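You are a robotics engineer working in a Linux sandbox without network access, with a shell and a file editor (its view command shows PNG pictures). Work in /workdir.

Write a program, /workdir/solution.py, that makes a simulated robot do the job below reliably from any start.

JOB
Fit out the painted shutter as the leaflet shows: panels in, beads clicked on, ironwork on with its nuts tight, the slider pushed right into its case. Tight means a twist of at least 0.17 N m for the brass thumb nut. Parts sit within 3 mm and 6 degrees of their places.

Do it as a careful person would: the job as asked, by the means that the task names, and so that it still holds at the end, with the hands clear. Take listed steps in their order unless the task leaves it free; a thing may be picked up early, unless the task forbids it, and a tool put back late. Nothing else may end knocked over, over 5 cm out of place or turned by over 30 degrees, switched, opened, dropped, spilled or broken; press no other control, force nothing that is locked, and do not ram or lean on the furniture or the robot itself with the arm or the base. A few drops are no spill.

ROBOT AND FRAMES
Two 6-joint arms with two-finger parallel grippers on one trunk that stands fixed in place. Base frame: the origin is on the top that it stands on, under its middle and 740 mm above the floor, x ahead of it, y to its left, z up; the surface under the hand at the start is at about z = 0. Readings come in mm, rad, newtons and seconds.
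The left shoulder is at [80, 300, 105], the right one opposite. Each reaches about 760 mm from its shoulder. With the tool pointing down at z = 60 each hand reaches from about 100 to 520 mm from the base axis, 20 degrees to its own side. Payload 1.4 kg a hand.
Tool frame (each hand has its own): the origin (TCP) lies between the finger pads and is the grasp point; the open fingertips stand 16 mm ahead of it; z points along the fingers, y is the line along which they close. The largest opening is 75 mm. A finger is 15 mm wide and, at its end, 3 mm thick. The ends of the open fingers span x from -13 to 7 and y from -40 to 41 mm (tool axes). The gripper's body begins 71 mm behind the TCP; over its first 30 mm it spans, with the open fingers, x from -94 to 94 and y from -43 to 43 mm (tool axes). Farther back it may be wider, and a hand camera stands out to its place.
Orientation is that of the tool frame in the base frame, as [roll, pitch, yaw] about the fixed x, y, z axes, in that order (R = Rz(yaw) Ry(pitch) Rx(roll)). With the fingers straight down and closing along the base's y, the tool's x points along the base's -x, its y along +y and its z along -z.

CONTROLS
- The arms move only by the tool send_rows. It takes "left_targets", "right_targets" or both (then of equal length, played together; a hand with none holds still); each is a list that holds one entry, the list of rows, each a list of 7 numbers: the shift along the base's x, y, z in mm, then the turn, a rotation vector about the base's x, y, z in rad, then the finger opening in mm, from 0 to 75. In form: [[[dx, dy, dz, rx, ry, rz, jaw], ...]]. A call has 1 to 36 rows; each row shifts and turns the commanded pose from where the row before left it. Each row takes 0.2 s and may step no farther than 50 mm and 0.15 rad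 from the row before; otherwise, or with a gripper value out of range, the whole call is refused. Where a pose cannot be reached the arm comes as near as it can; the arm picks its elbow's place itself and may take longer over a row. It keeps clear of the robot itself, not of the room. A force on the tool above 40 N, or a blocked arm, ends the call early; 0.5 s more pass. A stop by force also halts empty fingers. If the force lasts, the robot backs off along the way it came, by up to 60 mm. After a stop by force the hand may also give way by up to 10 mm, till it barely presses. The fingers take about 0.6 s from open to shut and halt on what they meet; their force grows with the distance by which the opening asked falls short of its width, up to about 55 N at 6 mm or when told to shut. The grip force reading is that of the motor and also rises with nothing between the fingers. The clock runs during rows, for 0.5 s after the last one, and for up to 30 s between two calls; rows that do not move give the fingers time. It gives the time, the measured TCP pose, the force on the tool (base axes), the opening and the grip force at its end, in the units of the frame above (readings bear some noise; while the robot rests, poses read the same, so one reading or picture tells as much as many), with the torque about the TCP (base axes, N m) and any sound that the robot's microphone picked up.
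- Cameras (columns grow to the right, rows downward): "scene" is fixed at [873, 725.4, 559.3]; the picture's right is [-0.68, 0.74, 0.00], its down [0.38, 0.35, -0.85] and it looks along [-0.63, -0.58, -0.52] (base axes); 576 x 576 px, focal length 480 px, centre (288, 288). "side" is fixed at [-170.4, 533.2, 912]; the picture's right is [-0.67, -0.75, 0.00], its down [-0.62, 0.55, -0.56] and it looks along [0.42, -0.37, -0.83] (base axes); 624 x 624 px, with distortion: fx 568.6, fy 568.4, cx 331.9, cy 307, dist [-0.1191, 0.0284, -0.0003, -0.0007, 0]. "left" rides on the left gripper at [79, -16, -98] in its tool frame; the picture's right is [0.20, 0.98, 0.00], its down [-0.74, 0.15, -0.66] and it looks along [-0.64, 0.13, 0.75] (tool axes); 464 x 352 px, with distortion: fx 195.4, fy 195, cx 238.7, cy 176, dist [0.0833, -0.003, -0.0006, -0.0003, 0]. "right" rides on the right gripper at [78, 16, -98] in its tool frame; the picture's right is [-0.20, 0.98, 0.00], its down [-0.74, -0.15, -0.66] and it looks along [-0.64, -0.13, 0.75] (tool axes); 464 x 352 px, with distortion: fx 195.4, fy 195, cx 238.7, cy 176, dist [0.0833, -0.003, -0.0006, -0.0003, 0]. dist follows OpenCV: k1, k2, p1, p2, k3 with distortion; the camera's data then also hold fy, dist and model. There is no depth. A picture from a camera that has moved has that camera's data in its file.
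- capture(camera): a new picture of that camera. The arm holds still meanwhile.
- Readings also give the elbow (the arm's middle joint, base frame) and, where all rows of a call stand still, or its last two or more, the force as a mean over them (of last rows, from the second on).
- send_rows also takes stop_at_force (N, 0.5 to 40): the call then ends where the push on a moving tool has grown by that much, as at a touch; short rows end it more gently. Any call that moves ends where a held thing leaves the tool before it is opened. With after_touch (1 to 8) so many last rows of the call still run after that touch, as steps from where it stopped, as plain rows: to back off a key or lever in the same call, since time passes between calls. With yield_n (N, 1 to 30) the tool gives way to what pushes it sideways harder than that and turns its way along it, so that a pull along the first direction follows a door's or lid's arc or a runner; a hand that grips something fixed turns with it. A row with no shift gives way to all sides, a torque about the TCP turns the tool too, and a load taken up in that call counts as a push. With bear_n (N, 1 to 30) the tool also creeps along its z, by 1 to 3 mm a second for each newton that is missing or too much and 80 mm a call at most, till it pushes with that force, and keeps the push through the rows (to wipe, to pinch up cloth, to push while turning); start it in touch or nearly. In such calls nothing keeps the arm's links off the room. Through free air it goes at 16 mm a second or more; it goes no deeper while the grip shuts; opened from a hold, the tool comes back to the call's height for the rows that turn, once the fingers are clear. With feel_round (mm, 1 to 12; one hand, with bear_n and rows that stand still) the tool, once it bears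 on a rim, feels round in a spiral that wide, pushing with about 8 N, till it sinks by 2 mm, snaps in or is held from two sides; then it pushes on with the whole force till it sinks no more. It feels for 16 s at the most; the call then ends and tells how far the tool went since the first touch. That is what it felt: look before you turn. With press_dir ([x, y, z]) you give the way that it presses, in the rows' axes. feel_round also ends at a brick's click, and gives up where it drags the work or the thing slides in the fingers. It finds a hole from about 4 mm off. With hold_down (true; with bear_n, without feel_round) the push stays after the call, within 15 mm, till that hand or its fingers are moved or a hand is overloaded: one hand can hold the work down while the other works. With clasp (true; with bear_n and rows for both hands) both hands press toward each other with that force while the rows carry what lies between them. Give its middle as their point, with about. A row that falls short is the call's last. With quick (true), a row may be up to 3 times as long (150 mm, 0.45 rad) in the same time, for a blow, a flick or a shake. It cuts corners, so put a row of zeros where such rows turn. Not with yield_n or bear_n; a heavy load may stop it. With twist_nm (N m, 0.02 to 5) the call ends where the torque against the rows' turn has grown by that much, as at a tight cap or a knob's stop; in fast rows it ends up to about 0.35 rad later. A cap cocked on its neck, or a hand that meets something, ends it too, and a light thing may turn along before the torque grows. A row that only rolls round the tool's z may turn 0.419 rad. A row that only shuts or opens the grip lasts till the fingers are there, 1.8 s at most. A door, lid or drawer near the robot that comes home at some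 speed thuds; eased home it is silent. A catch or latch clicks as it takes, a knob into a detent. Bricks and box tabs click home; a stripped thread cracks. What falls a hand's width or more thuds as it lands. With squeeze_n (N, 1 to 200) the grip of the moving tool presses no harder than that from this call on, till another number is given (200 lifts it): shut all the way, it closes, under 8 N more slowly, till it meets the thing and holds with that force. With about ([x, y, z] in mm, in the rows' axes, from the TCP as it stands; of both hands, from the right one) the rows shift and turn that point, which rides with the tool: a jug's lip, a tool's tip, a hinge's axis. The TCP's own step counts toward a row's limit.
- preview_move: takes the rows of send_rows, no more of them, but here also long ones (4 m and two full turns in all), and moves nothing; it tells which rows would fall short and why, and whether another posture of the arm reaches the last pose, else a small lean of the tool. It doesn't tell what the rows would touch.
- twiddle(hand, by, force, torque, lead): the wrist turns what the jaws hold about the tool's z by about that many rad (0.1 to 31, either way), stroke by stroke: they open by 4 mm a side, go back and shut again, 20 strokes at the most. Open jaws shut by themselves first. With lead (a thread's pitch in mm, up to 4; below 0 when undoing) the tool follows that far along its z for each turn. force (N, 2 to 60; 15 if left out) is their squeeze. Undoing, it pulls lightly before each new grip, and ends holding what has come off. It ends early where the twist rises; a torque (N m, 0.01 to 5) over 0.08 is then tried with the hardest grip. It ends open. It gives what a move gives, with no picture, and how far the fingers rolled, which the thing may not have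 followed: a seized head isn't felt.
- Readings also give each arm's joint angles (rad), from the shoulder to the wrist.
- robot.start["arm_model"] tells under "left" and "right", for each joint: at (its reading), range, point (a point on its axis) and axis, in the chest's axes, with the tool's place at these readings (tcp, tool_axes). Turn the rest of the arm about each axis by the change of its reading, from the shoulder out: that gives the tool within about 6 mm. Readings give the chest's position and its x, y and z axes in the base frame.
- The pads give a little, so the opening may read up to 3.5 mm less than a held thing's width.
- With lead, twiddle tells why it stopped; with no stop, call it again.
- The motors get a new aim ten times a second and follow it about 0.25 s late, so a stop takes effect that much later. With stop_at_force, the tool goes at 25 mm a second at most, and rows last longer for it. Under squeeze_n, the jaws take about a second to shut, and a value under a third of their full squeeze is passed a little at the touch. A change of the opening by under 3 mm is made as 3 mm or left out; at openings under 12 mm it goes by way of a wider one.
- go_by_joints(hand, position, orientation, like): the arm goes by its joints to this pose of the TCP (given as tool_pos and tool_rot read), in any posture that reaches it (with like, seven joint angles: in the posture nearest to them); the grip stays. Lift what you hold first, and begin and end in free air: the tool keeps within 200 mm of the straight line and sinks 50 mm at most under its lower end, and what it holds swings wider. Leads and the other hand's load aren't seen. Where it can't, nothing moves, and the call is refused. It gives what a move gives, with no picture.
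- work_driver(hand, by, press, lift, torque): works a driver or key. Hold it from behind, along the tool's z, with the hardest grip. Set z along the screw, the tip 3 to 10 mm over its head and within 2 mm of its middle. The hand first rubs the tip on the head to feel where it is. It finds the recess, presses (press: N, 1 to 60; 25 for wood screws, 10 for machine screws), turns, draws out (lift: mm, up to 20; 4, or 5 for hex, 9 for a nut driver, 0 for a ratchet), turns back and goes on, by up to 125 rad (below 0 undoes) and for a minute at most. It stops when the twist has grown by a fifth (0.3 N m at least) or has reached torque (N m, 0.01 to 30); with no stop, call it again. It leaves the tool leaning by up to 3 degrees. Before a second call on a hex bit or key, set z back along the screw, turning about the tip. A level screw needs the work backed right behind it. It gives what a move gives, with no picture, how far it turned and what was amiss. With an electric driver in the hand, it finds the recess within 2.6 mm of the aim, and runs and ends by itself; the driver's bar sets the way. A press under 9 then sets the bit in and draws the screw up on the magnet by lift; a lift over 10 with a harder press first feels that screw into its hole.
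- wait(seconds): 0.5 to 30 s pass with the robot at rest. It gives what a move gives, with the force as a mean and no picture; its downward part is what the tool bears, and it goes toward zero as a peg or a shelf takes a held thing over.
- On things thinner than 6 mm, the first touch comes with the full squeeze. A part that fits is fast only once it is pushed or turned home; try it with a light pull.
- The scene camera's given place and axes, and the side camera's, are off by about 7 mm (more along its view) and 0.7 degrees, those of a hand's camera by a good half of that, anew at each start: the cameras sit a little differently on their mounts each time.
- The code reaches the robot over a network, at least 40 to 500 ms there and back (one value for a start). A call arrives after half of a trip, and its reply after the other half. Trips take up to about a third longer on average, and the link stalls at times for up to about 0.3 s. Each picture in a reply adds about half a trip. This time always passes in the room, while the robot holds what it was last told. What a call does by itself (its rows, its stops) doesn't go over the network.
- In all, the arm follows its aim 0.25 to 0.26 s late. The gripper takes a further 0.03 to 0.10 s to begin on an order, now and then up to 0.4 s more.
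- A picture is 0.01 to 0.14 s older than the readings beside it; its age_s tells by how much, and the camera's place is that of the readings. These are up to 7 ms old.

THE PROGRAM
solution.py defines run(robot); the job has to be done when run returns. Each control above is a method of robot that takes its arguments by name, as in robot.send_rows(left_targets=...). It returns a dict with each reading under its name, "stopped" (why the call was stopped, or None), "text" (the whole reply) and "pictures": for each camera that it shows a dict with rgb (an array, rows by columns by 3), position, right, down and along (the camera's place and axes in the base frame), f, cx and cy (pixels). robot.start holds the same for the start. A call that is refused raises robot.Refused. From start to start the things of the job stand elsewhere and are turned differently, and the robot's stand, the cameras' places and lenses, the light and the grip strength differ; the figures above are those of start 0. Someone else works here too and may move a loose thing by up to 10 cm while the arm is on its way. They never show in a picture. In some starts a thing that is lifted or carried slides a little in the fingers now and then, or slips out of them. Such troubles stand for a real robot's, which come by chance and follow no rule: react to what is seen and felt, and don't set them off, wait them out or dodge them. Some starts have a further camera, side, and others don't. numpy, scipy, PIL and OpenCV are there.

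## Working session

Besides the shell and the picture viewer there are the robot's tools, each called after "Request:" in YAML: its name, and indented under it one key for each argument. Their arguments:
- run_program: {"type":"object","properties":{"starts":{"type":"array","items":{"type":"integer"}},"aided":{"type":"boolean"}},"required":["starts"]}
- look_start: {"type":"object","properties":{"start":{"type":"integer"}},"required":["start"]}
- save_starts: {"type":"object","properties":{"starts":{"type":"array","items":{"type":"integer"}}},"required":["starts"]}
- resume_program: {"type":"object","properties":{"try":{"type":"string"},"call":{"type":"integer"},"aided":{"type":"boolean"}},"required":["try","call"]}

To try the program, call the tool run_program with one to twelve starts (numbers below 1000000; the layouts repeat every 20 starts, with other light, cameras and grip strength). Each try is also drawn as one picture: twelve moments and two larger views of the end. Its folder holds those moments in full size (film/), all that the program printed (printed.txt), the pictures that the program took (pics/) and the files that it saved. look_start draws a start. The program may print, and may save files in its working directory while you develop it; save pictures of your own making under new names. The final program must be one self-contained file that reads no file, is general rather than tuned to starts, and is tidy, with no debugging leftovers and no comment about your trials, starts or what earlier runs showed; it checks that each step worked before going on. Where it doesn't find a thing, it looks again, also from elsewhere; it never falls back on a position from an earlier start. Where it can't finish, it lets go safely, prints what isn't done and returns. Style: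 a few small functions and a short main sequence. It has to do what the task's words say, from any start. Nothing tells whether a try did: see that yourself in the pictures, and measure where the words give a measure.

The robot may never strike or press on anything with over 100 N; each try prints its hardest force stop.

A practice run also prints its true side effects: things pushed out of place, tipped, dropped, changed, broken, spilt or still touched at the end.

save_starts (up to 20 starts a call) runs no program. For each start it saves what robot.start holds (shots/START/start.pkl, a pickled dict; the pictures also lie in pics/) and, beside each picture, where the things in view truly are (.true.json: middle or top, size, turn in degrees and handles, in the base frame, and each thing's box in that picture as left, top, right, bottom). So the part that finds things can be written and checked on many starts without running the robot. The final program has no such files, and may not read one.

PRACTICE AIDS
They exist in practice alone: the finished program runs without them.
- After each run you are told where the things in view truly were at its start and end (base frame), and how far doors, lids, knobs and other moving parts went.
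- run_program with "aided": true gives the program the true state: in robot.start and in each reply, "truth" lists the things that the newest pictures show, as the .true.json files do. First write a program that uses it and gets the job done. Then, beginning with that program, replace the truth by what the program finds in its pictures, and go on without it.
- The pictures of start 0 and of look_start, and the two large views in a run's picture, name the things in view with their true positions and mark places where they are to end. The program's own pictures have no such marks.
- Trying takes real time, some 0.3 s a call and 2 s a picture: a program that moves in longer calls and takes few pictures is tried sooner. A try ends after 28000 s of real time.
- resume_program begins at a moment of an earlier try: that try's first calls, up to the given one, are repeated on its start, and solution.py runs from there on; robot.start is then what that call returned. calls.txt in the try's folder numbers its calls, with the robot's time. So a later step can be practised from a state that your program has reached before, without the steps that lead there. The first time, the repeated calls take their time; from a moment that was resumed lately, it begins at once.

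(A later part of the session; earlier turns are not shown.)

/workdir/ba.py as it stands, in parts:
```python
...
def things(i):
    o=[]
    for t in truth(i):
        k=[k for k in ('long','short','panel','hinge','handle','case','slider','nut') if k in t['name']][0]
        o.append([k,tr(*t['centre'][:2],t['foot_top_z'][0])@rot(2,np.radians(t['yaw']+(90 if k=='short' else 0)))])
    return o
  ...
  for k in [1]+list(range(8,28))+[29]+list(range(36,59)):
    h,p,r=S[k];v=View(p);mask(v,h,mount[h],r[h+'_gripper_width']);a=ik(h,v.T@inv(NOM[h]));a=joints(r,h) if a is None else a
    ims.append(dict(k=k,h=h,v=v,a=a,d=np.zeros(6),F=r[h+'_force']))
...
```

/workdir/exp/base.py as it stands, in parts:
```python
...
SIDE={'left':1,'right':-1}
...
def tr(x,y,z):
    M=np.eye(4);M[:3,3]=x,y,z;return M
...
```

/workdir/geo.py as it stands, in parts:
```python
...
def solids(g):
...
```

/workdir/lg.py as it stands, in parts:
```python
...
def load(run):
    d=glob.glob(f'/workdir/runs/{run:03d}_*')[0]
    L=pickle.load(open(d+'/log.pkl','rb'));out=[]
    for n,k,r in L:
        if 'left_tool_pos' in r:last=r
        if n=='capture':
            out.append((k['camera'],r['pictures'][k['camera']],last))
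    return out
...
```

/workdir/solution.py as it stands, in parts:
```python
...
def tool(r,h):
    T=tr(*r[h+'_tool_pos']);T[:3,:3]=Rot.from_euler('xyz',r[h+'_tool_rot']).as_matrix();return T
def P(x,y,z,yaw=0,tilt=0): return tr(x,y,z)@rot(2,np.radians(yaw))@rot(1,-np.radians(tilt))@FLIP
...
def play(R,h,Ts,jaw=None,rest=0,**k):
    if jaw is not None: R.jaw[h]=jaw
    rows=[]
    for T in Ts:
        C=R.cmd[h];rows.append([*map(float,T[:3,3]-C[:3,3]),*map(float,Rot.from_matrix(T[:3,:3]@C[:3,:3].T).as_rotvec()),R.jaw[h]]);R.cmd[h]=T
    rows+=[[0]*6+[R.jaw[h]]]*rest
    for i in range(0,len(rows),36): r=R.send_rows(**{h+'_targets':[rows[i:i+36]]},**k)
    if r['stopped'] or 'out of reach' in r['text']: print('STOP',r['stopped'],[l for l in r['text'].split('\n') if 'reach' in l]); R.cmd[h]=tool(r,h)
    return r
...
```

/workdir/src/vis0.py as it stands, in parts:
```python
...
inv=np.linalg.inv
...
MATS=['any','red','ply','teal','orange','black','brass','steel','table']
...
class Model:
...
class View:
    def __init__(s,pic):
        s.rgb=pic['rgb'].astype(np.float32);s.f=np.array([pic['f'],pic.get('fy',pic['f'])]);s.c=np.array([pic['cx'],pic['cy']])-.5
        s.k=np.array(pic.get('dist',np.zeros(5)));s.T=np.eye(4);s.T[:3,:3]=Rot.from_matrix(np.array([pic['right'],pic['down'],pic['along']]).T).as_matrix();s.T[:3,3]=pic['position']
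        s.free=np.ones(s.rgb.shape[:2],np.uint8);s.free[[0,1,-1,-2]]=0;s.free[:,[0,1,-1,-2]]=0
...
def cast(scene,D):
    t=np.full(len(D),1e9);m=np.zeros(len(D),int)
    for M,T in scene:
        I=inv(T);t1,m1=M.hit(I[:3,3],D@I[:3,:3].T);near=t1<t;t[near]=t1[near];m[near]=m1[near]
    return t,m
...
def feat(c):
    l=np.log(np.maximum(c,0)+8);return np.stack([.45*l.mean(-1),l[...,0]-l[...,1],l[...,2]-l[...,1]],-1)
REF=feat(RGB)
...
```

```bash
cd /workdir
cat > col.py <<'E'
from ba import *
g=pickle.load(open('ba.pkl','rb'))[0];g['dz']=0;M={k:Model(*x) for k,x in solids(g).items()}
res={m:[] for m in MATS}
for i in range(20):
    s=pickle.load(open(f'shots/{i}/start.pkl','rb'));W=things(i);lb=np.array([T[:3,3] for n,T in W if n=='long'])
    W=[['frame',tr(lb[:,0].min()+25,lb[0,1]+305,36.3)]]+W
    for c,p in s['pictures'].items():
        v=View(p);hh,ww=v.free.shape
        if c in SIDE: hh=140
        u=np.stack(np.meshgrid(np.arange(0,ww,3),np.arange(0,hh,3)),-1);D=np.concatenate([(u-v.c)/v.f,np.ones(u.shape[:2]+(1,))],-1)
        _,m=cast([(M[n],inv(v.T)@T) for n,T in W],D.reshape(-1,3));m=m.reshape(u.shape[:2]);F=feat(v.rgb[0:hh:3,::3])
        for k,n in enumerate(MATS):
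            k_=cv2.erode((m==k).astype(np.uint8),np.ones((3,3)))>0
            if k_.sum()>25:res[n].append((c in SIDE,*np.median(F[k_],0)))
for n,r in res.items():
    r=np.array(r)
    if len(r):
      for hnd in (0,1): print(n,hnd,(r[:,0]==hnd).sum(),(100*np.percentile(r[r[:,0]==hnd,1:],[10,50,90],axis=0).T).round().tolist() if (r[:,0]==hnd).any() else '')
print((REF*100).round())
E
python3 col.py; python3 -c "
import pickle,numpy as np
NOM,V,D=pickle.load(open('fing.pkl','rb'));print(V.round(1).tolist())"
```

```text
any 0 40 [[173.0, 197.0, 206.0], [8.0, 18.0, 26.0], [-27.0, -20.0, -16.0]]
any 1 0 
red 0 40 [[197.0, 207.0, 214.0], [36.0, 53.0, 57.0], [-36.0, -29.0, -18.0]]
red 1 36 [[194.0, 201.0, 208.0], [48.0, 55.0, 60.0], [-37.0, -33.0, -28.0]]
ply 0 40 [[217.0, 223.0, 228.0], [12.0, 14.0, 17.0], [-34.0, -32.0, -29.0]]
ply 1 40 [[214.0, 219.0, 224.0], [12.0, 15.0, 18.0], [-35.0, -32.0, -30.0]]
teal 0 37 [[188.0, 218.0, 232.0], [-38.0, -31.0, 3.0], [-23.0, -4.0, 1.0]]
teal 1 36 [[215.0, 222.0, 230.0], [-43.0, -37.0, -4.0], [-18.0, -2.0, 2.0]]
orange 0 40 [[196.0, 207.0, 215.0], [47.0, 55.0, 58.0], [-57.0, -53.0, -41.0]]
orange 1 20 [[195.0, 204.0, 211.0], [50.0, 56.0, 60.0], [-56.0, -51.0, -45.0]]
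black 0 40 [[170.0, 182.0, 202.0], [3.0, 7.0, 11.0], [-13.0, -7.0, -4.0]]
black 1 19 [[165.0, 180.0, 225.0], [6.0, 12.0, 17.0], [-33.0, -15.0, -4.0]]
steel 0 0 
steel 1 2 [[211.0, 221.0, 230.0], [13.0, 14.0, 15.0], [-31.0, -31.0, -31.0]]
table 0 40 [[206.0, 212.0, 217.0], [7.0, 15.0, 18.0], [-27.0, -22.0, -17.0]]
table 1 35 [[197.0, 206.0, 213.0], [14.0, 18.0, 22.0], [-28.0, -25.0, -22.0]]
[[ 208.   22.  -28.]
 [ 195.   74.  -32.]
 [ 220.   19.  -40.]
 [ 216.  -43.   -4.]
 [ 198.   71.  -73.]
 [ 173.    8.   -7.]
 [ 189.   41. -159.]
 [ 211.    9.  -10.]
 [ 198.   26.  -32.]]
[[5.3, -25.7, -59.5], [5.4, -25.6, -54.7], [5.3, -8.1, -12.7], [4.9, -3.5, 14.1], [4.6, -0.8, 16.3], [-11.4, -0.4, 9.3], [-50.5, -2.8, -35.5], [3.3, 24.5, -65.6], [5.0, 22.6, -49.4], [5.3, 6.9, -12.4], [5.1, 2.0, 15.3], [3.9, -0.0, 16.0], [-6.6, -1.5, 12.4], [-49.4, 1.7, -32.4]]
```

```bash
cd /workdir; cat > src/a_model.py <<'E'
"""Fits out the painted shutter: panels, beads, ironwork, nuts and slider.

All poses are 4 x 4 matrices in mm, in shutter axes: the origin lies on the bench under the shutter's
middle, x points toward the hinge side, z up. A part's own origin is the middle of its underside, with
x along its length. The hand cameras fit edge models of the shutter and the parts to each picture;
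every such fit also refines a model of the arm's errors.
"""
import itertools

import cv2
import numpy as np
from numpy.linalg import inv, norm
from scipy.spatial import ConvexHull
from scipy.spatial.transform import Rotation

# ---------------------------------------------------------------- poses


def shift(x, y, z):
    T = np.eye(4)
    T[:3, 3] = x, y, z
    return T


def turn(axis, angle):
    T, i, j = np.eye(4), (axis + 1) % 3, (axis + 2) % 3
    T[i, i] = T[j, j] = np.cos(angle)
    T[j, i], T[i, j] = np.sin(angle), -np.sin(angle)
    return T


def spot(x, y, z, degrees=0):
    return shift(x, y, z) @ turn(2, np.radians(degrees))


def from_vector(d):
    T = shift(*d[:3])
    T[:3, :3] = cv2.Rodrigues(np.array(d[3:], float))[0]
    return T


def to_vector(T):
    return np.r_[T[:3, 3], Rotation.from_matrix(T[:3, :3]).as_rotvec()]


def carry(T, points):
    return np.asarray(points) @ T[:3, :3].T + T[:3, 3]


def unit(v):
    return v / np.maximum(norm(v, axis=-1, keepdims=True), 1e-9)


def spread(mm, degrees):
    """Standard deviations of a pose, as six numbers."""
    return np.r_[np.broadcast_to(mm, 3), np.radians(np.broadcast_to(degrees, 3))]


def heading(T):
    return np.degrees(np.arctan2(T[1, 0], T[0, 0]))


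# ---------------------------------------------------------------- shapes

ANY, RED, PLY, TEAL, ORANGE, BLACK, BRASS, STEEL, BENCH = range(9)
# Weighted log brightness, log red / green and log blue / green of each material.
COLOURS = np.array([[2.05, .17, -.27], [1.98, .60, -.32], [2.20, .16, -.34], [2.18, -.40, -.03],
                    [2.02, .60, -.60], [1.72, .06, -.06], [1.95, .33, -1.2], [2.05, .08, -.10],
                    [2.05, .18, -.26]])
BOARD, TOP, PLATE = 9.0, 36.5, 3.0    # heights of the board, of the shutter's face and of an iron plate


def box(xs, ys, zs):
    return np.array(list(itertools.product(xs, ys, zs)), float)


def rod(a, b, radius, sides=16):
    axis = unit(np.subtract(b, a))
    u = unit(np.cross(axis, (0, 1, 0) if abs(axis[1]) < .9 else (1, 0, 0)))
    t = np.arange(sides) * 2 * np.pi / sides
    ring = radius * (1 + 3.3 / sides ** 2) * (np.outer(np.cos(t), u) + np.outer(np.sin(t), np.cross(axis, u)))
    return np.vstack([ring + a, ring + b])


class Shape:
    """Convex solids, each (corners, material), and upright holes, each (x, y, radius), in its plate."""

    def __init__(self, solids, holes=()):
        self.solids, self.holes = solids, holes
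        self.corners = np.vstack([corners for corners, _ in solids])
        self.materials = np.array([material for _, material in solids])
        planes, first, ends, faces = [], [], [], []
        for corners, _ in solids:
            hull = ConvexHull(corners)
            sides, face = np.unique(hull.equations.round(4) + 0., axis=0, return_inverse=True)
            first.append(sum(map(len, planes)))
            planes.append(sides)
            face = face.ravel() + first[-1]
            for (f, k), g in np.ndenumerate(hull.neighbors):
                if g > f and face[f] != face[g]:
                    ends.append(corners[np.delete(hull.simplices[f], k)])
                    faces.append((face[f], face[g]))
        self.planes, self.first = np.vstack(planes), np.array(first)
        self.ends, self.faces = np.array(ends), np.array(faces)
        self.radius = norm(self.corners, axis=1).max()

    def hit(self, eye, rays):
        """Multiple of each ray at which it first meets the shape, and the material there."""
        slope = (rays @ self.planes[:, :3].T + 1e-12).astype(np.float32)
        t = -(self.planes[:, :3] @ eye + self.planes[:, 3]).astype(np.float32) / slope
        enter = np.maximum.reduceat(np.where(slope < 0, t, -1e9), self.first, 1)
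        leave = np.minimum.reduceat(np.where(slope > 0, t, 1e9), self.first, 1)
        enter[(enter > leave) | (enter < 0)] = 1e9
        return enter.min(1), self.materials[enter.argmin(1)]

    def distance(self, points):
        heights = (points @ self.planes[:, :3].T + self.planes[:, 3]).astype(np.float32)
        return np.maximum.reduceat(heights, self.first, 1).min(1)


STUDS = [(88.3, 125), (88.3, -125), (-93, 175), (-93, 15), (-93, -45)]
PINS = [(88.3, 151), (88.3, 99), (88.3, -99), (88.3, -151), (-77, -165), (-109, -165)]


def shutter_shape():
    """The frame with its rebates, tongues, studs and pins, on its board on the bench."""
    solids = []
    for zs, x, y in (((TOP - 10, TOP), 46, 55.8), ((BOARD, TOP - 10), 37.4, 47.4)):
        solids += [(box((s * x, s * 125), (-200, 200), zs), RED) for s in (1, -1)]
        solids += [(box((-x, x), ys, zs), RED) for ys in ((-200, -85 - y), (y - 85, 85 - y), (85 + y, 200))]
    for middle, s in itertools.product((85, -85), (1, -1)):
        solids += [(box((s * 47.6, s * 52.4), (middle - 58.5, middle + 58.5), (TOP, TOP + 4.8)), PLY),
                   (box((-29.7, 29.7), (middle + s * 57.6, middle + s * 62.4), (TOP, TOP + 4.8)), PLY),
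                   (box((s * 85, s * 137), (2 * middle, 2.5 * middle), (BOARD, BOARD + 10)), PLY)]
    solids += [(rod((x, y, TOP), (x, y, TOP + 13.5), 2.7, 8), STEEL) for x, y in STUDS]
    solids += [(rod((x, y, TOP), (x, y, TOP + 6.6), 2.1, 8), STEEL) for x, y in PINS]
    return Shape(solids + [(box((-149.7, 229.2), (-449, 449), (0, BOARD)), PLY),
                           (box((-900, 900), (-1500, 1500), (-50, 0)), BENCH)])


def bead_shape(length):
    return Shape([(box((.4 - length / 2, length / 2 - .4), (-8.55, 8.55), (.6, 13.1)), TEAL)])


BOW = [(-57, 0, 6), (-40, 0, 25), (-20, 0, 36.8), (20, 0, 36.8), (40, 0, 25), (57, 0, 6)]
SHUTTER = shutter_shape()
SHAPES = {
    "panel": Shape([(box((-54.9, 54.9), (-45, 45), (1.2, 9.3)), ORANGE),
                    (box((-30, 30), (-20.2, 20.2), (9.3, 20.5)), ORANGE)]),
    "long bead": bead_shape(138),
    "short bead": bead_shape(80),
    "hinge": Shape([(box((-36, 36), (-37, 22), (0, PLATE)), BLACK),
                    (rod((-25, 29.6, 7.6), (25, 29.6, 7.6), 7.3), BLACK)],
                   [(0, -14.8, 3.6), (26, -14.8, 3), (-26, -14.8, 3)]),
    "case": Shape([(box((-84, 84), (-22, 22), (0, 3.4)), BLACK),
                   (box((-29, 84), (-8.6, 8.6), (3.4, 18)), BLACK)],
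                  [(-69, 0, 3.7), (51, 16, 3.1), (51, -16, 3.1)]),
    "handle": Shape([(box((s * 52, s * 95), (-13, 13), (0, PLATE)), BLACK) for s in (1, -1)]
                    + [(rod(a, b, 5.1, 12), BLACK) for a, b in zip(BOW, BOW[1:])],
                    [(80, 0, 3.6), (-80, 0, 3.6)]),
    "nut": Shape([(rod((0, 0, 8), (0, 0, 19.6), 11.7, 24), BRASS), (rod((0, 0, 0), (0, 0, 8), 7.5), BRASS)]),
    "slider": Shape([(box((-62, 62), (-5, 5), (0, 10)), STEEL),
                     (np.vstack([rod((-41.5, 0, 20.7), (-41.5, 0, 31), 7.8),
                                 rod((-41.5, 0, 31), (-41.5, 0, 33.6), 5.2)]), BRASS)]),
}
# The leaflet's steps, in order: each kind of part with its places.
STEPS = {
    "panel": [spot(0, y, TOP - 10, 90) for y in (85, -85)],
    "long bead": [spot(x, y, TOP, 90) for y in (85, -85) for x in (50, -50)],
    "short bead": [spot(0, y, TOP) for y in (-145, -25, 25, 145)],
    "hinge": [spot(103.1, y, TOP, -90) for y in (-125, 125)],
    "case": [spot(-93, -114, TOP, -90)],
    "handle": [spot(-93, 95, TOP, -90)],
    "nut": [spot(x, y, TOP + PLATE) for x, y in STUDS],
    "slider": [spot(-93, -158.5, TOP + 3.8, -90)],
}


class Part:
    """A part where it is believed to be; a held part's pose is relative to the tool."""

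    def __init__(self, kind, pose, score=0.):
        self.kind, self.shape, self.pose, self.score = kind, SHAPES[kind], pose, score
        self.fitted = False


E
cat > src/b_vision.py <<'E'
# ---------------------------------------------------------------- pictures


def tint(rgb):
    """Colours in the terms of COLOURS."""
    v = np.log(np.maximum(rgb, 0) + 8)
    return np.stack([.45 * v.mean(-1), v[..., 0] - v[..., 1], v[..., 2] - v[..., 1]], -1)


class View:
    """A picture with its lens, its camera's pose and a mask of the pixels that show the room."""

    def __init__(self, picture):
        self.rgb = picture["rgb"].astype(np.float32)
        self.focal = np.array([picture["f"], picture.get("fy", picture["f"])])
        self.centre = np.array([picture["cx"], picture["cy"]]) - .5
        self.lens = np.array(picture.get("dist", np.zeros(5)))
        self.pose = shift(*picture["position"])
        axes = np.array([picture["right"], picture["down"], picture["along"]]).T
        self.pose[:3, :3] = Rotation.from_matrix(axes).as_matrix()
        self.free = np.zeros(self.rgb.shape[:2], bool)
        self.free[2:-2, 2:-2] = True

    def pixels(self, points):
        """Where points, given in the camera's axes, are seen."""
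        x, y = (np.clip(points[..., i] / np.maximum(points[..., 2], 1), -2, 2) for i in (0, 1))
        r, k = x * x + y * y, self.lens
        scale = 1 + r * (k[0] + k[1] * r)
        return self.centre + self.focal * np.stack([x * scale + 2 * k[2] * x * y + k[3] * (r + 2 * x * x),
                                                    y * scale + 2 * k[3] * x * y + k[2] * (r + 2 * y * y)], -1)

    def normals(self, points, tangents):
        """Normals of edges in the picture, and the pixels that these edges move per mm along each axis."""
        normal = unit(self.pixels(points + .1 * unit(tangents)) - self.pixels(points))[:, ::-1] * (1, -1)
        moves = [((self.pixels(points + d) - self.pixels(points - d)) * normal).sum(1) for d in np.eye(3) / 2]
        return normal, np.stack(moves, 1)

    def shows(self, pixels):
        i = np.rint(pixels).astype(int)
        return self.free[i[..., 1].clip(0, self.free.shape[0] - 1), i[..., 0].clip(0, self.free.shape[1] - 1)]

    def colours(self, pixels):
        u = pixels.astype(np.float32)
        return cv2.remap(self.rgb, u[..., 0], u[..., 1], cv2.INTER_CUBIC, borderMode=cv2.BORDER_REPLICATE)


def cast(scene, rays):
    """First hits of rays from the camera in a scene of (shape, pose in the camera's axes)."""
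    depth, material = np.full(len(rays), 1e9), np.full(len(rays), ANY)
    for shape, pose in scene:
        some = np.flatnonzero(norm(np.cross(unit(rays), pose[:3, 3]), axis=1) < shape.radius)
        if len(some):
            t, m = shape.hit(inv(pose)[:3, 3], rays[some] @ pose[:3, :3])
            nearer = t < depth[some]
            depth[some[nearer]], material[some[nearer]] = t[nearer], m[nearer]
    return depth, material


def edge_points(shape, eye, focal):
    """Points with tangents, about 3 pixels apart, on the edges and hole rims that face the eye."""
    front = (shape.planes[:, :3] @ eye + shape.planes[:, 3] > 0)[shape.faces]
    sharp = shape.planes[shape.faces, :3].prod(1).sum(1) < .6
    a, b = shape.ends[(front[:, 0] != front[:, 1]) | (front[:, 0] & sharp)].transpose(1, 0, 2)
    sight = (a + b) / 2 - eye
    counts = np.ceil(norm(np.cross(b - a, unit(sight)), axis=1) * focal / norm(sight, axis=1) / 3)
    counts = counts.astype(int).clip(1, 150)
    edge = np.repeat(np.arange(len(counts)), counts)
    t = (np.arange(len(edge)) - (np.cumsum(counts) - counts)[edge] + .5) / counts[edge]
    points, tangents = [a[edge] + (b - a)[edge] * t[:, None]], [(b - a)[edge]]
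    for x, y, radius in shape.holes:
        angle = np.arctan2(eye[1] - y, eye[0] - x) + np.radians([-50, -25, 0, 25, 50, 130, 155, 180, 205, 230])
        out = np.c_[np.cos(angle), np.sin(angle), 0 * angle]
        points.append(radius * out + np.repeat([(x, y, PLATE), (x, y, 0)], 5, 0))
        tangents.append(np.cross(out, (0, 0, 1)))
    return np.vstack(points), np.vstack(tangents), np.arange(sum(map(len, points))) >= len(edge)


def outline(view, shape, pose, scene):
    """Visible points of a shape's edges between unlike materials, in the camera's axes."""
    points, tangents, rim = edge_points(shape, inv(pose)[:3, 3], view.focal[0])
    points, tangents = carry(pose, points), tangents @ pose[:3, :3].T
    keep = view.shows(view.pixels(points)) & (points[:, 2] > 20)
    points, tangents, rim = points[keep], tangents[keep], rim[keep]
    normal, moves = view.normals(points, tangents)
    aside = .25 * moves / np.maximum((moves ** 2).sum(1, keepdims=True), 1e-9)
    (t0, m0), (t1, m1) = cast(scene, points - aside), cast(scene, points + aside)
    hidden_by = (1 - np.minimum(t0, t1)) * norm(points, axis=1)
    keep = np.where(rim, hidden_by < 8, (hidden_by < 1.2) & (m0 != m1))
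    sides = np.where(rim[:, None], (ANY, BLACK), np.c_[m0, m1])
    return points[keep], normal[keep], moves[keep], sides[keep]


def find_edges(view, pixels, normal, sides, reach):
    """Offset along each normal to the edge that best parts the expected materials, and its merit."""
    if not len(pixels):
        return np.zeros(0), np.zeros(0)
    steps = np.arange(-reach - 2.5, reach + 2.6, .5)
    line, along = pixels[:, None] + steps[:, None] * normal[:, None], normal[:, None, ::-1] * (1, -1)
    rgb = sum(view.colours(line + k * along) for k in (-1, 0, 1)) / 3
    slope = norm(rgb[:, 2:] - rgb[:, :-2], axis=-1)
    slope = (slope[:, :-2] + 2 * slope[:, 1:-1] + slope[:, 2:]) / 4
    before, here, after = slope[:, 2:-4], slope[:, 3:-3], slope[:, 4:-2]
    colour, steps = tint(rgb), steps[5:-5]
    change, due = colour[:, 9:-1] - colour[:, 1:-9], (COLOURS[sides[:, 1]] - COLOURS[sides[:, 0]])[:, None]
    merit = ((change * due).sum(-1) / np.maximum(norm(due, axis=-1), .3) ** 2).clip(0, 1)
    merit *= (unit(change) * unit(due)).sum(-1)
    vague = np.isin(sides, (ANY, STEEL))
    merit[vague.any(1)] = (norm(change, axis=-1) / .4).clip(0, .8)[vague.any(1)]
    dark = (sides == (ANY, BLACK)).all(1)
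    merit[dark] = (-change[dark, :, 0] / .25).clip(0, 1)
    for k, seen in enumerate((colour[:, 1:-9], colour[:, 9:-1])):
        off = norm((seen - COLOURS[sides[:, k], None])[..., 1:], axis=-1)
        merit *= np.where(vague[:, k, None], 1, np.exp(-(off / np.where(sides[:, k, None] == BRASS, 1.4, .7)) ** 2))
    merit *= (here >= before) & (here > after) & view.shows(line[:, 5:-5])
    merit *= np.minimum(here / 6, 1)
    best = np.arange(len(pixels)), (merit * np.exp(-.4 * (steps / reach) ** 2)).argmax(1)
    fine = .25 * (before - after)[best] / np.minimum((before - 2 * here + after)[best], -1e-6)
    return steps[best[1]] + fine.clip(-.5, .5), np.where(merit[best] > .2, merit[best], 0)


def edge_terms(view, shape, pose, scene, reach):
    """Normal equations for a small move of a shape in the camera's axes, and how well each edge point fits."""
    points, normal, moves, sides = outline(view, shape, pose, scene)
    offset, merit = find_edges(view, view.pixels(points), normal, sides, reach)
    jacobian = np.c_[moves, np.cross(points, moves)]
    weight = merit / (1 + (offset / max(reach / 3, .7)) ** 2) * np.where((sides == BENCH).any(1), .3, 1)
    agreement = np.minimum(merit / .5, 1) * np.exp(-(offset / 1.5) ** 2)
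    return jacobian.T @ (jacobian * weight[:, None]), jacobian.T @ (weight * offset), agreement


def adjoint(T):
    """Turns a small move in T's own axes into one in the axes that T is given in."""
    R = T[:3, :3]
    return np.block([[R, np.cross(T[:3, 3], R.T).T], [np.zeros((3, 3)), R]])


def fit_view(view, doubt, parts, part=None, part_doubt=None, mount=None, reaches=(5, 3, 2, 2)):
    """Refines the camera's pose (given its covariance; None holds it) and one part's pose by their edges.

    With a mount (the camera's pose in the tool) that part is a held one. Returns the camera's new
    covariance, and the agreement of the shutter's edge points.
    """
    first_view, first_part = view.pose, part.pose if part else np.eye(4)
    prior = np.zeros((12, 12))
    prior[:6, :6] = np.eye(6) * 1e12 if doubt is None else inv(doubt)
    prior[6:, 6:] = np.eye(6) if part is None else np.diag(part_doubt ** -2.)
    others, agreement = [p for p in parts if p is not part], np.zeros(0)
    for reach in reaches:
        back = inv(view.pose)
        scene = [(SHUTTER, back)] + [(p.shape, back @ p.pose) for p in others]
        known = [] if doubt is None else [0] + [i + 1 for i, p in enumerate(others) if p.fitted]
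        if part:
            scene.append((part.shape, (back if mount is None else inv(mount)) @ part.pose))
        H = prior.copy()
        g = -prior @ np.r_[to_vector(inv(first_view) @ view.pose),
                           to_vector(inv(first_part) @ part.pose) if part else np.zeros(6)]
        for i in known:
            h, b, fits = edge_terms(view, *scene[i], scene, reach)
            H[:6, :6] += h
            g[:6] -= b
            agreement = fits if i == 0 else agreement
        if part:
            h, b, fits = edge_terms(view, *scene[-1], scene, reach)
            link = np.hstack([-np.eye(6) * (mount is None), adjoint(scene[-1][1])])
            H += link.T @ h @ link
            g += link.T @ b
            part.score, part.seen = fits.sum() / (len(fits) + 3), len(fits)
        step = np.linalg.solve(H, g)
        view.pose = view.pose @ from_vector(step[:6])
        if part:
            part.pose = part.pose @ from_vector(step[6:])
    return inv(H)[:6, :6], agreement


# ---------------------------------------------------------------- finding things


def ramp(value, zero, one):
    return ((value - zero) / (one - zero)).clip(0, 1)


def likeness(colour, material):
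    """From 0 to 1: how much each colour looks like the material."""
    light, red, blue = np.moveaxis(colour, -1, 0)
    if material == TEAL:
        return ramp(red, 0, -.2)
    if material == RED:
        return ramp(red, .25, .4) * ramp(blue, -.55, -.45)
    if material == ORANGE:
        return ramp(red, .3, .45) * ramp(blue, -.25, -.4)
    if material == BRASS:
        return ramp(blue, -.5, -.75) * ramp(red, .62, .5)
    neutral = ramp(blue, -.22, -.13) * ramp(abs(red - .05), .25, .15)
    return neutral if material == STEEL else neutral * ramp(light, 2.2, 2.05)


def top_view(view, middle, half, z, cell):
    """Colours of a square of the level z from above, where they are seen, and the square's corner."""
    corner = np.subtract(middle, half)
    xs, ys = (corner[i] + np.arange(0, 2 * half, cell) for i in (0, 1))
    grid = np.stack([*np.meshgrid(xs, ys), np.full((len(ys), len(xs)), z)], -1)
    pixels = view.pixels(carry(inv(view.pose), grid))
    return tint(view.colours(pixels)), view.shows(pixels), corner


def stencil(boxes, degrees, cell, rim):
    """+1 inside boxes (x0, x1, y0, y1) turned by an angle, -1 in a band around them, each summing to one."""
    half = int((np.abs(boxes).reshape(-1, 2, 2).max(2) ** 2).sum(1).max() ** .5 / cell + rim / cell + 2)
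    steps = np.arange(-half, half + 1) * cell
    x, y, _ = np.moveaxis(carry(spot(0, 0, 0, -degrees), np.stack(np.broadcast_arrays(steps, steps[:, None], 0), -1)), -1, 0)
    gap = np.min([np.max([x0 - x, x - x1, y0 - y, y - y1], 0) for x0, x1, y0, y1 in boxes], 0)
    inside, band = gap < 0, (gap > rim / 3) & (gap < rim)
    return (inside / inside.sum() - band / band.sum()).astype(np.float32)


def best_matches(image, boxes, angles, cell, rim, least, most):
    """Peaks (score, x, y, degrees) of the match between a top view and the boxes, best first."""
    image = image.astype(np.float32)
    scores = np.array([cv2.filter2D(image, -1, stencil(boxes, a, cell, rim), borderType=cv2.BORDER_CONSTANT)
                       for a in angles])
    best = scores.max(0)
    peaks = np.argwhere((best > least) & (best >= cv2.dilate(best, np.ones((11, 11)))))
    return sorted(((best[r, c], c * cell, r * cell, angles[scores[:, r, c].argmax()]) for r, c in peaks))[::-1][:most]


FRAME_BOXES = [(46, 125, -200, 200), (-125, -46, -200, 200), (-46, 46, -200, -141), (-46, 46, -29, 29),
               (-46, 46, 141, 200)]
# For each kind: its colour, the height and boxes of its plan, and the turn in degrees after which the plan repeats.
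PLANS = {"panel": (ORANGE, 8, [(-55, 55, -45, 45)], 180),
         "long bead": (TEAL, 8, [(-69, 69, -9, 9)], 180),
         "short bead": (TEAL, 8, [(-40, 40, -9, 9)], 180),
         "hinge": (BLACK, 3, [(-36, 36, -37, 22), (-25, 25, 22, 37)], 90),
         "case": (BLACK, 3, [(-84, 84, -22, 22)], 180),
         "handle": (BLACK, 2, [(-95, -52, -13, 13), (52, 95, -13, 13)], 180),
         "nut": (BRASS, 13, [(-12, 12, -8, 8), (-8, 8, -12, 12)], 10),
         "slider": (STEEL, 8, [(-62, 62, -5, 5)], 180)}
TWO_WAY = ("panel", "long bead", "short bead", "handle", "nut")    # alike after half a turn


def shutter_match(views, middle, half, angles):
    """The score and pose of the red frame that best explains the views."""
    image = 0
    for view in views:
        colour, seen, corner = top_view(view, middle, half, TOP, 3)
        red = likeness(colour, RED)
        image = image + seen * (red - (1 - red) * ramp(colour[..., 2], -.2, -.3) * ramp(colour[..., 0], 1.9, 2.1))
    found = best_matches(image / len(views), FRAME_BOXES, angles, 3, 24, 0, 1) or [(0, half, half, 0)]
    score, x, y, degrees = found[0]
    return score, spot(corner[0] + x, corner[1] + y, 0, degrees)


def ground(pose):
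    """Height of the surface under a pose."""
    x, y = pose[:2, 3]
    return TOP if abs(x) < 125 and abs(y) < 200 else BOARD if -150 < x < 229 and abs(y) < 449 else 0.


def lying_doubt(part):
    """How uncertain a loose part's pose is: across an edge it may lie aslant."""
    feet = carry(part.pose, part.shape.corners * (1, 1, 0))
    level = len({ground(shift(*foot)) for foot in feet}) == 1
    return spread((8, 8, .4), (.3, .3, 8)) if level else spread((8, 8, 4), (6, 6, 8))


def detect(view, kind, middle, half, others=()):
    """Loose parts of one kind that the view shows in a square, best first."""
    material, height, boxes, period = PLANS[kind]
    colour, seen, corner = top_view(view, middle, half, BOARD + height, 2)
    image = likeness(colour, material) * seen
    found = []
    if image.sum() < 30:
        return found
    for _, x, y, degrees in best_matches(image, boxes, range(0, 360 if kind == "hinge" else period, 10), 2, 12, .25, 8):
        for extra in [0] if kind in TWO_WAY else range(0, 360, period):
            pose = spot(corner[0] + x, corner[1] + y, 0, degrees + extra)
            level = ground(pose)
            pose[:3, 3] += (view.pose[:3, 3] - pose[:3, 3]) * (level - BOARD) / (view.pose[2, 3] - BOARD - height)
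            pose[2, 3] = level
            part = Part(kind, pose)
            fit_view(view, None, others, part, lying_doubt(part), reaches=(8, 5, 3, 2, 2))
            part.score *= inside_score(view, part)
            found.append(part)
    return sorted(found, key=lambda p: -p.score)


def inside_score(view, part):
    """From 0 to 1: whether the part's body has its colour and enough of it is in view."""
    mix = np.random.default_rng(0)
    score = 1.
    for material in set(part.shape.materials):
        points = np.vstack([mix.dirichlet(np.full(len(corners), 1.5 / len(corners)), 60) @ corners
                            for corners, m in part.shape.solids if m == material])
        pixels = view.pixels(carry(inv(view.pose) @ part.pose, points))
        seen = view.shows(pixels)
        like = likeness(tint(view.colours(pixels[None])[0]), material)
        score *= ramp(seen.mean(), .2, .7) * ramp((like * seen).sum() / (seen.sum() + 1), .1, .3 if material == STEEL else .6)
    return score


E
cat > src/c_arm.py <<'E'
# ---------------------------------------------------------------- arms

DOWN = np.diag([-1., 1, -1, 1])                        # the tool with its fingers straight down
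FLANGE = shift(-44, 0, -166.25) @ DOWN                 # the tool as seen from the wrist
LOW = np.array([-2.4, -1.5, -1.24, -3.05, -1.5, -2.04])
HIGH = np.array([2.4, 2.0, 1.45, -.05, 1.5, 2.04])
# The left hand's finger outlines as its camera sees them, each from its root outside over the tip to the inside.
FINGERS = np.array([[[5.3, -25.7, -59.5], [5.4, -25.6, -54.7], [5.3, -8.1, -12.7], [4.9, -3.5, 14.1],
                     [4.6, -.8, 16.3], [-11.4, -.4, 9.3], [-50.5, -2.8, -35.5]],
                    [[3.3, 24.5, -65.6], [5.0, 22.6, -49.4], [5.3, 6.9, -12.4], [5.1, 2.0, 15.3],
                     [3.9, 0, 16.0], [-6.6, -1.5, 12.4], [-49.4, 1.7, -32.4]]])
# Errors of an arm: its foot, joint zeros, sag, the tool's seat, and what holds near the last look alone.
ERRORS = np.r_[spread((15, 15, 5), (1, 1, 3)), np.radians([2.5] * 5 + [.8] * 5), spread(1, .3), spread(.8, .2)]
LOCAL = slice(22, 28)


def forward(a):
    """The tool's pose, from the arm's foot, at joint angles a."""
    return (turn(2, a[0]) @ shift(20, 0, 105) @ turn(1, a[1]) @ shift(0, 0, 264) @ turn(1, a[2]) @ shift(245, 0, 60)
            @ turn(1, a[3]) @ shift(0, 0, -74) @ turn(0, a[4]) @ turn(2, a[5]) @ FLANGE)


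def inverse(tool):
    """Joint angles for a tool pose given from the arm's foot; out of reach the elbow is past its limit."""
    wrist, forearm = tool @ inv(FLANGE), np.hypot(245, 60)
    swing = np.arctan2(wrist[1, 3], wrist[0, 3])
    wrist = turn(2, -swing) @ wrist
    pitch = np.arctan2(wrist[0, 2], wrist[2, 2])
    r, z = wrist[0, 3] - 20 + 74 * np.sin(pitch), wrist[2, 3] - 105 + 74 * np.cos(pitch)
    bend = np.arccos(np.clip((r * r + z * z - 264 ** 2 - forearm ** 2) / (2 * 264 * forearm), -1, 1))
    shoulder = np.arctan2(r, z) - np.arctan2(forearm * np.sin(bend), 264 + forearm * np.cos(bend))
    elbow = bend - np.arctan2(245, 60)
    return np.array([swing, shoulder, elbow, pitch - shoulder - elbow, -np.arcsin(np.clip(wrist[1, 2], -1, 1)),
                     np.arctan2(wrist[1, 0], wrist[1, 1])])


def slack(a):
    """How far, in rad, joint angles are from their nearest limit."""
    return min((a - LOW).min(), (HIGH - a).min())


def between(A, B, t):
    T = shift(*(A[:3, 3] + t * (B[:3, 3] - A[:3, 3])))
    T[:3, :3] = A[:3, :3] @ from_vector(t * to_vector(inv(A) @ B))[:3, :3]
    return T


class Arm:
    """One arm with its hand camera. Its methods take and give true poses, in shutter axes."""

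    def __init__(self, robot, name):
        self.robot, self.name, self.side = robot, name, 1 if name == "left" else -1
        self.foot = shift(60, 300 * self.side, 0)           # in the robot's axes
        self.stand = self.foot                              # in shutter axes, once the shutter is found
        self.errors, self.doubt = np.zeros(len(ERRORS)), np.diag(ERRORS ** 2)
        self.reply, self.jaw, self.held = robot.start, 75., None
        self.command = self.looked_from = self.reading()
        self.mount = inv(self.foot @ self.command) @ View(robot.start["pictures"][name]).pose

    def read(self, what):
        return self.reply[f"{self.name}_{what}"]

    def reading(self):
        T = shift(*self.read("tool_pos"))
        T[:3, :3] = Rotation.from_euler("xyz", self.read("tool_rot")).as_matrix()
        return inv(self.foot) @ T

    def true(self, reading, errors=None):
        """Where the tool is when it reads so."""
        e, a = self.errors if errors is None else errors, inverse(reading)
        upper, fore, hand = np.sin(a[1]), np.cos(a[1] + a[2]), np.sin(a[1:4].sum())
        sag = [0, e[11] * upper + e[12] * fore, e[13] * fore, e[14] * hand, e[15] * np.sin(a[4]), 0]
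        bent = forward(a + np.r_[0, e[6:11]] + sag) @ inv(forward(a)) @ reading
        return self.stand @ from_vector(e[:6]) @ bent @ from_vector(e[16:22] + e[LOCAL])

    def tool(self):
        return self.true(self.reading())

    def aim(self, goal):
        """The reading at which the tool is at the goal."""
        reading = inv(self.stand @ from_vector(self.errors[:6])) @ goal
        for _ in range(3):
            reading = reading @ inv(self.true(reading)) @ goal
        return reading

    def call(self, control, **arguments):
        self.reply = getattr(self.robot, control)(**arguments)
        return self.reply

    def play(self, commands, jaw=None, rest=0, **options):
        """Sends commanded poses, filling in rows where they lie far apart. Returns why it stopped early."""
        self.jaw = self.jaw if jaw is None else float(min(jaw, 75))
        poses = [self.command]
        for goal in commands:
            step, start = to_vector(inv(poses[-1]) @ goal), poses[-1]
            count = int(max(norm(step[:3]) / 40, norm(step[3:]) / .14)) + 1
            poses += [between(start, goal, (k + 1) / count) for k in range(count)]
        poses += poses[-1:] * rest
        rows = [[*map(float, B[:3, 3] - A[:3, 3]), *map(float, to_vector(B @ inv(A))[3:]), self.jaw]
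                for A, B in zip(poses, poses[1:])]
        for first in range(0, len(rows), 36):
            self.call("send_rows", **{self.name + "_targets": [rows[first:first + 36]]}, **options)
            if self.reply["stopped"] or "out of reach" in self.reply["text"]:
                self.command = self.reading()
                return self.reply["stopped"] or "out of reach"
        self.command = poses[-1]
        return None

    def swing(self, angles, **options):
        """Goes by the joints through a list of joint angles."""
        angles = [inverse(self.command).clip(LOW, HIGH)] + list(angles)
        path = []
        for a, b in zip(angles, angles[1:]):
            count = int(max(np.abs(b - a).max() / .12, norm(forward(a)[:3, 3] - forward(b)[:3, 3]) / 35)) + 1
            path += [forward(a + (b - a) * (k + 1) / count) for k in range(count)]
        return self.play(path, **options)

    def fingers(self, width):
        return (FINGERS + np.array([[[0, -width / 2, 0]], [[0, width / 2, 0]]])) * (1, self.side, 1)

    def capture(self):
        """A picture that knows the arm's reading and the hand's opening."""
        view = View(self.robot.capture(camera=self.name)["pictures"][self.name])
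        view.reading, view.width = inv(self.foot) @ view.pose @ inv(self.given_mount), self.read("gripper_width")
        return view

    def mask_hand(self, view):
        hand = np.zeros(view.free.shape, np.uint8)
        for u in view.pixels(carry(inv(self.mount), self.fingers(view.width))):
            cv2.fillPoly(hand, [np.rint(np.vstack([u, (u[-1, 0], 400), (u[0, 0], 400)])).astype(np.int32)], 1)
        hand[int(u[-1, 1]) - 15:] = 1
        view.free &= cv2.dilate(hand, np.ones((7, 7))) == 0

    def calibrate_mount(self, views):
        """Finds the camera's true place on the hand from the open fingers' outlines."""
        ends = self.fingers(75)
        edge = np.repeat(range(6), (6, 25, 14, 1, 4, 25))
        t = np.concatenate([(np.arange(n) + .5) / n for n in np.bincount(edge)])[:, None]
        points = (ends[:, edge] * (1 - t) + ends[:, edge + 1] * t).reshape(-1, 3)
        tangents = ((ends[:, edge + 1] - ends[:, edge]) * np.array([-1, 1])[:, None, None] * self.side).reshape(-1, 3)
        sides, prior = np.tile((ANY, BLACK), (len(points), 1)), np.diag(spread((3, 3, 6), .4) ** -2)

        def seen(d):
            back = inv(self.given_mount @ from_vector(d))
            return carry(back, points), *views[0].normals(carry(back, points), tangents @ back[:3, :3].T)

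        def contrast(d):
            there, normal, _ = seen(d)
            pixels = views[0].pixels(there) + np.array([-3, 3])[:, None, None] * normal
            return sum(-np.diff(tint(view.colours(pixels))[..., 0], axis=0).clip(-.2, 0).mean() for view in views)

        d = max((np.r_[xyz, 0, 0, 0.] for xyz in box(range(-9, 10, 3), range(-9, 10, 3), range(-20, 21, 4))), key=contrast)
        for reach in (8, 6, 4, 3, 2, 2):
            there, normal, moves = seen(d)
            jacobian, H, g = -np.c_[moves, np.cross(there, moves)], prior.copy(), -prior @ d
            for view in views:
                offset, merit = find_edges(view, view.pixels(there), normal, sides, reach)
                weight = 4 / len(views) * merit / (1 + (4 * offset / reach) ** 2)
                H += jacobian.T @ (jacobian * weight[:, None])
                g += jacobian.T @ (weight * offset)
            d = d + np.linalg.solve(H, g)
        self.mount = self.given_mount @ from_vector(d)

    def expect(self, view):
        """Sets the view's pose by the arm's model; what was local to the last look fades with distance."""
        keep = .9 * np.exp(-norm(to_vector(inv(self.looked_from) @ view.reading) * (1, 1, 1, 200, 200, 200)) / 60)
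        self.errors[LOCAL] *= keep
        self.doubt[LOCAL] *= keep
        self.doubt[:, LOCAL] *= keep
        self.doubt[LOCAL, LOCAL] += np.diag(ERRORS[LOCAL] ** 2) * (1 - keep ** 2)
        self.looked_from = view.reading
        view.pose = self.true(view.reading) @ self.mount

    def learn(self, view, parts, guess=None, **fit):
        """Fits a view and folds the camera pose that it shows into the arm's errors, as a Kalman filter."""
        expected = self.true(view.reading) @ self.mount
        jacobian = np.array([to_vector(inv(expected) @ self.true(view.reading, self.errors + d) @ self.mount)
                             for d in np.eye(len(ERRORS)) * 1e-5]).T / 1e-5
        before = jacobian @ self.doubt @ jacobian.T
        view.pose = expected if guess is None else guess
        after, agreement = fit_view(view, before, parts, **fit)
        gain, errors = self.doubt @ jacobian.T @ inv(before), self.errors
        for _ in range(3):
            miss = to_vector(inv(self.true(view.reading) @ self.mount) @ view.pose)
            self.errors = errors + gain @ (miss + jacobian @ (self.errors - errors))
        self.doubt = self.doubt - gain @ (before - after) @ gain.T
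        return agreement


E
sed -i 's/        self.mount = inv(self.foot @ self.command) @ View(robot.start\["pictures"\]\[name\]).pose/        self.mount = self.given_mount = inv(self.foot @ self.command) @ View(robot.start["pictures"][name]).pose/' src/c_arm.py
cat > src/dev.py <<'E'


# ======== DEV
import pickle, time
np.set_printoptions(precision=1,suppress=True,linewidth=160)
LOG=[]
class Rec:
    def __init__(s,robot):
        s.r=robot; s.Refused=robot.Refused; s.start=robot.start; s.truth=robot.start.get('truth'); s.n=0
        LOG.append(('start',{},robot.start))
    def __getattr__(s,n):
        def f(**k):
            r=getattr(s.r,n)(**k); LOG.append((n,k,r)); s.truth=r.get('truth',s.truth); s.n+=1
            return r
        return f
def run(robot):
    R=Rec(robot)
    try: main(R)
    finally: pickle.dump(LOG,open('log.pkl','wb'))
E
cat > exp/e3.py <<'E'
def main(R):
    for name in ('left','right'):
        arm=Arm(R,name);s=arm.side
        arm.swing([inverse(turn(2,s*1.2)@shift(300,0,170)@turn(1,-.15)@DOWN)])
    for name in ('left','right'):
        arm=Arm(R,name);s=arm.side
        arm.call('wait',seconds=.5);arm.command=arm.reading()
        for az,r,z,tilt,roll,jaw in [(60,330,200,15,0,0),(20,330,200,15,0,0),(-20,330,200,15,0,0),(-55,330,200,15,0,0),(-55,250,150,0,0,75),(-75,210,150,0,90,75),(-35,210,150,0,-90,75),(0,210,150,0,90,0),(25,210,150,0,-90,0),(60,210,150,0,90,0)]:
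            a=inverse(turn(2,np.radians(s*az))@shift(r,0,z)@turn(2,np.radians(s*roll))@turn(1,-np.radians(tilt))@DOWN)
            print(name,az,round(slack(a),2),arm.swing([a],jaw=jaw,rest=1),end='; ');arm.capture()
        arm.swing([inverse(turn(2,s*1.2)@shift(300,0,170)@turn(1,-.15)@DOWN)])
    R.capture(camera='scene')
E
cat src/a_model.py src/b_vision.py src/c_arm.py src/dev.py exp/e3.py > solution.py; python3 -c "
from solution import *
for az,r,z,tilt,roll,jaw in [(60,330,200,15,0,0),(-55,250,150,0,0,75),(-75,210,150,0,90,75),(0,300,170,8.6,0,0)]:
    a=inverse(turn(2,np.radians(az))@shift(r,0,z)@turn(2,np.radians(roll))@turn(1,-np.radians(tilt))@DOWN);print(a*100,slack(a))
import pickle
class R: start=pickle.load(open('shots/4/start.pkl','rb'))
for n in ('left','right'):
    A=Arm(R,n);t=time.time();A.calibrate_mount([View(R.start['pictures'][n])]);print(to_vector(inv(A.given_mount)@A.mount),time.time()-t)
"
```

```text
[104.7  19.4 -27.4 -18.2   0.   -0. ] 0.13172158832943848
[-96.    8.6   6.6 -15.2  -0.   -0. ] 0.10192084603955069
[-110.2  -21.5   34.6  -13.2   -0.   136.4] 0.08172494598031703
[  0.   15.2 -10.4 -19.8  -0.    0. ] 0.14810616744952004
[ 1.8  2.4  8.5  0.  -0.   0. ] 0.3244345188140869
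[-4.1 -1.3 -7.1  0.  -0.   0. ] 0.23394370079040527
```

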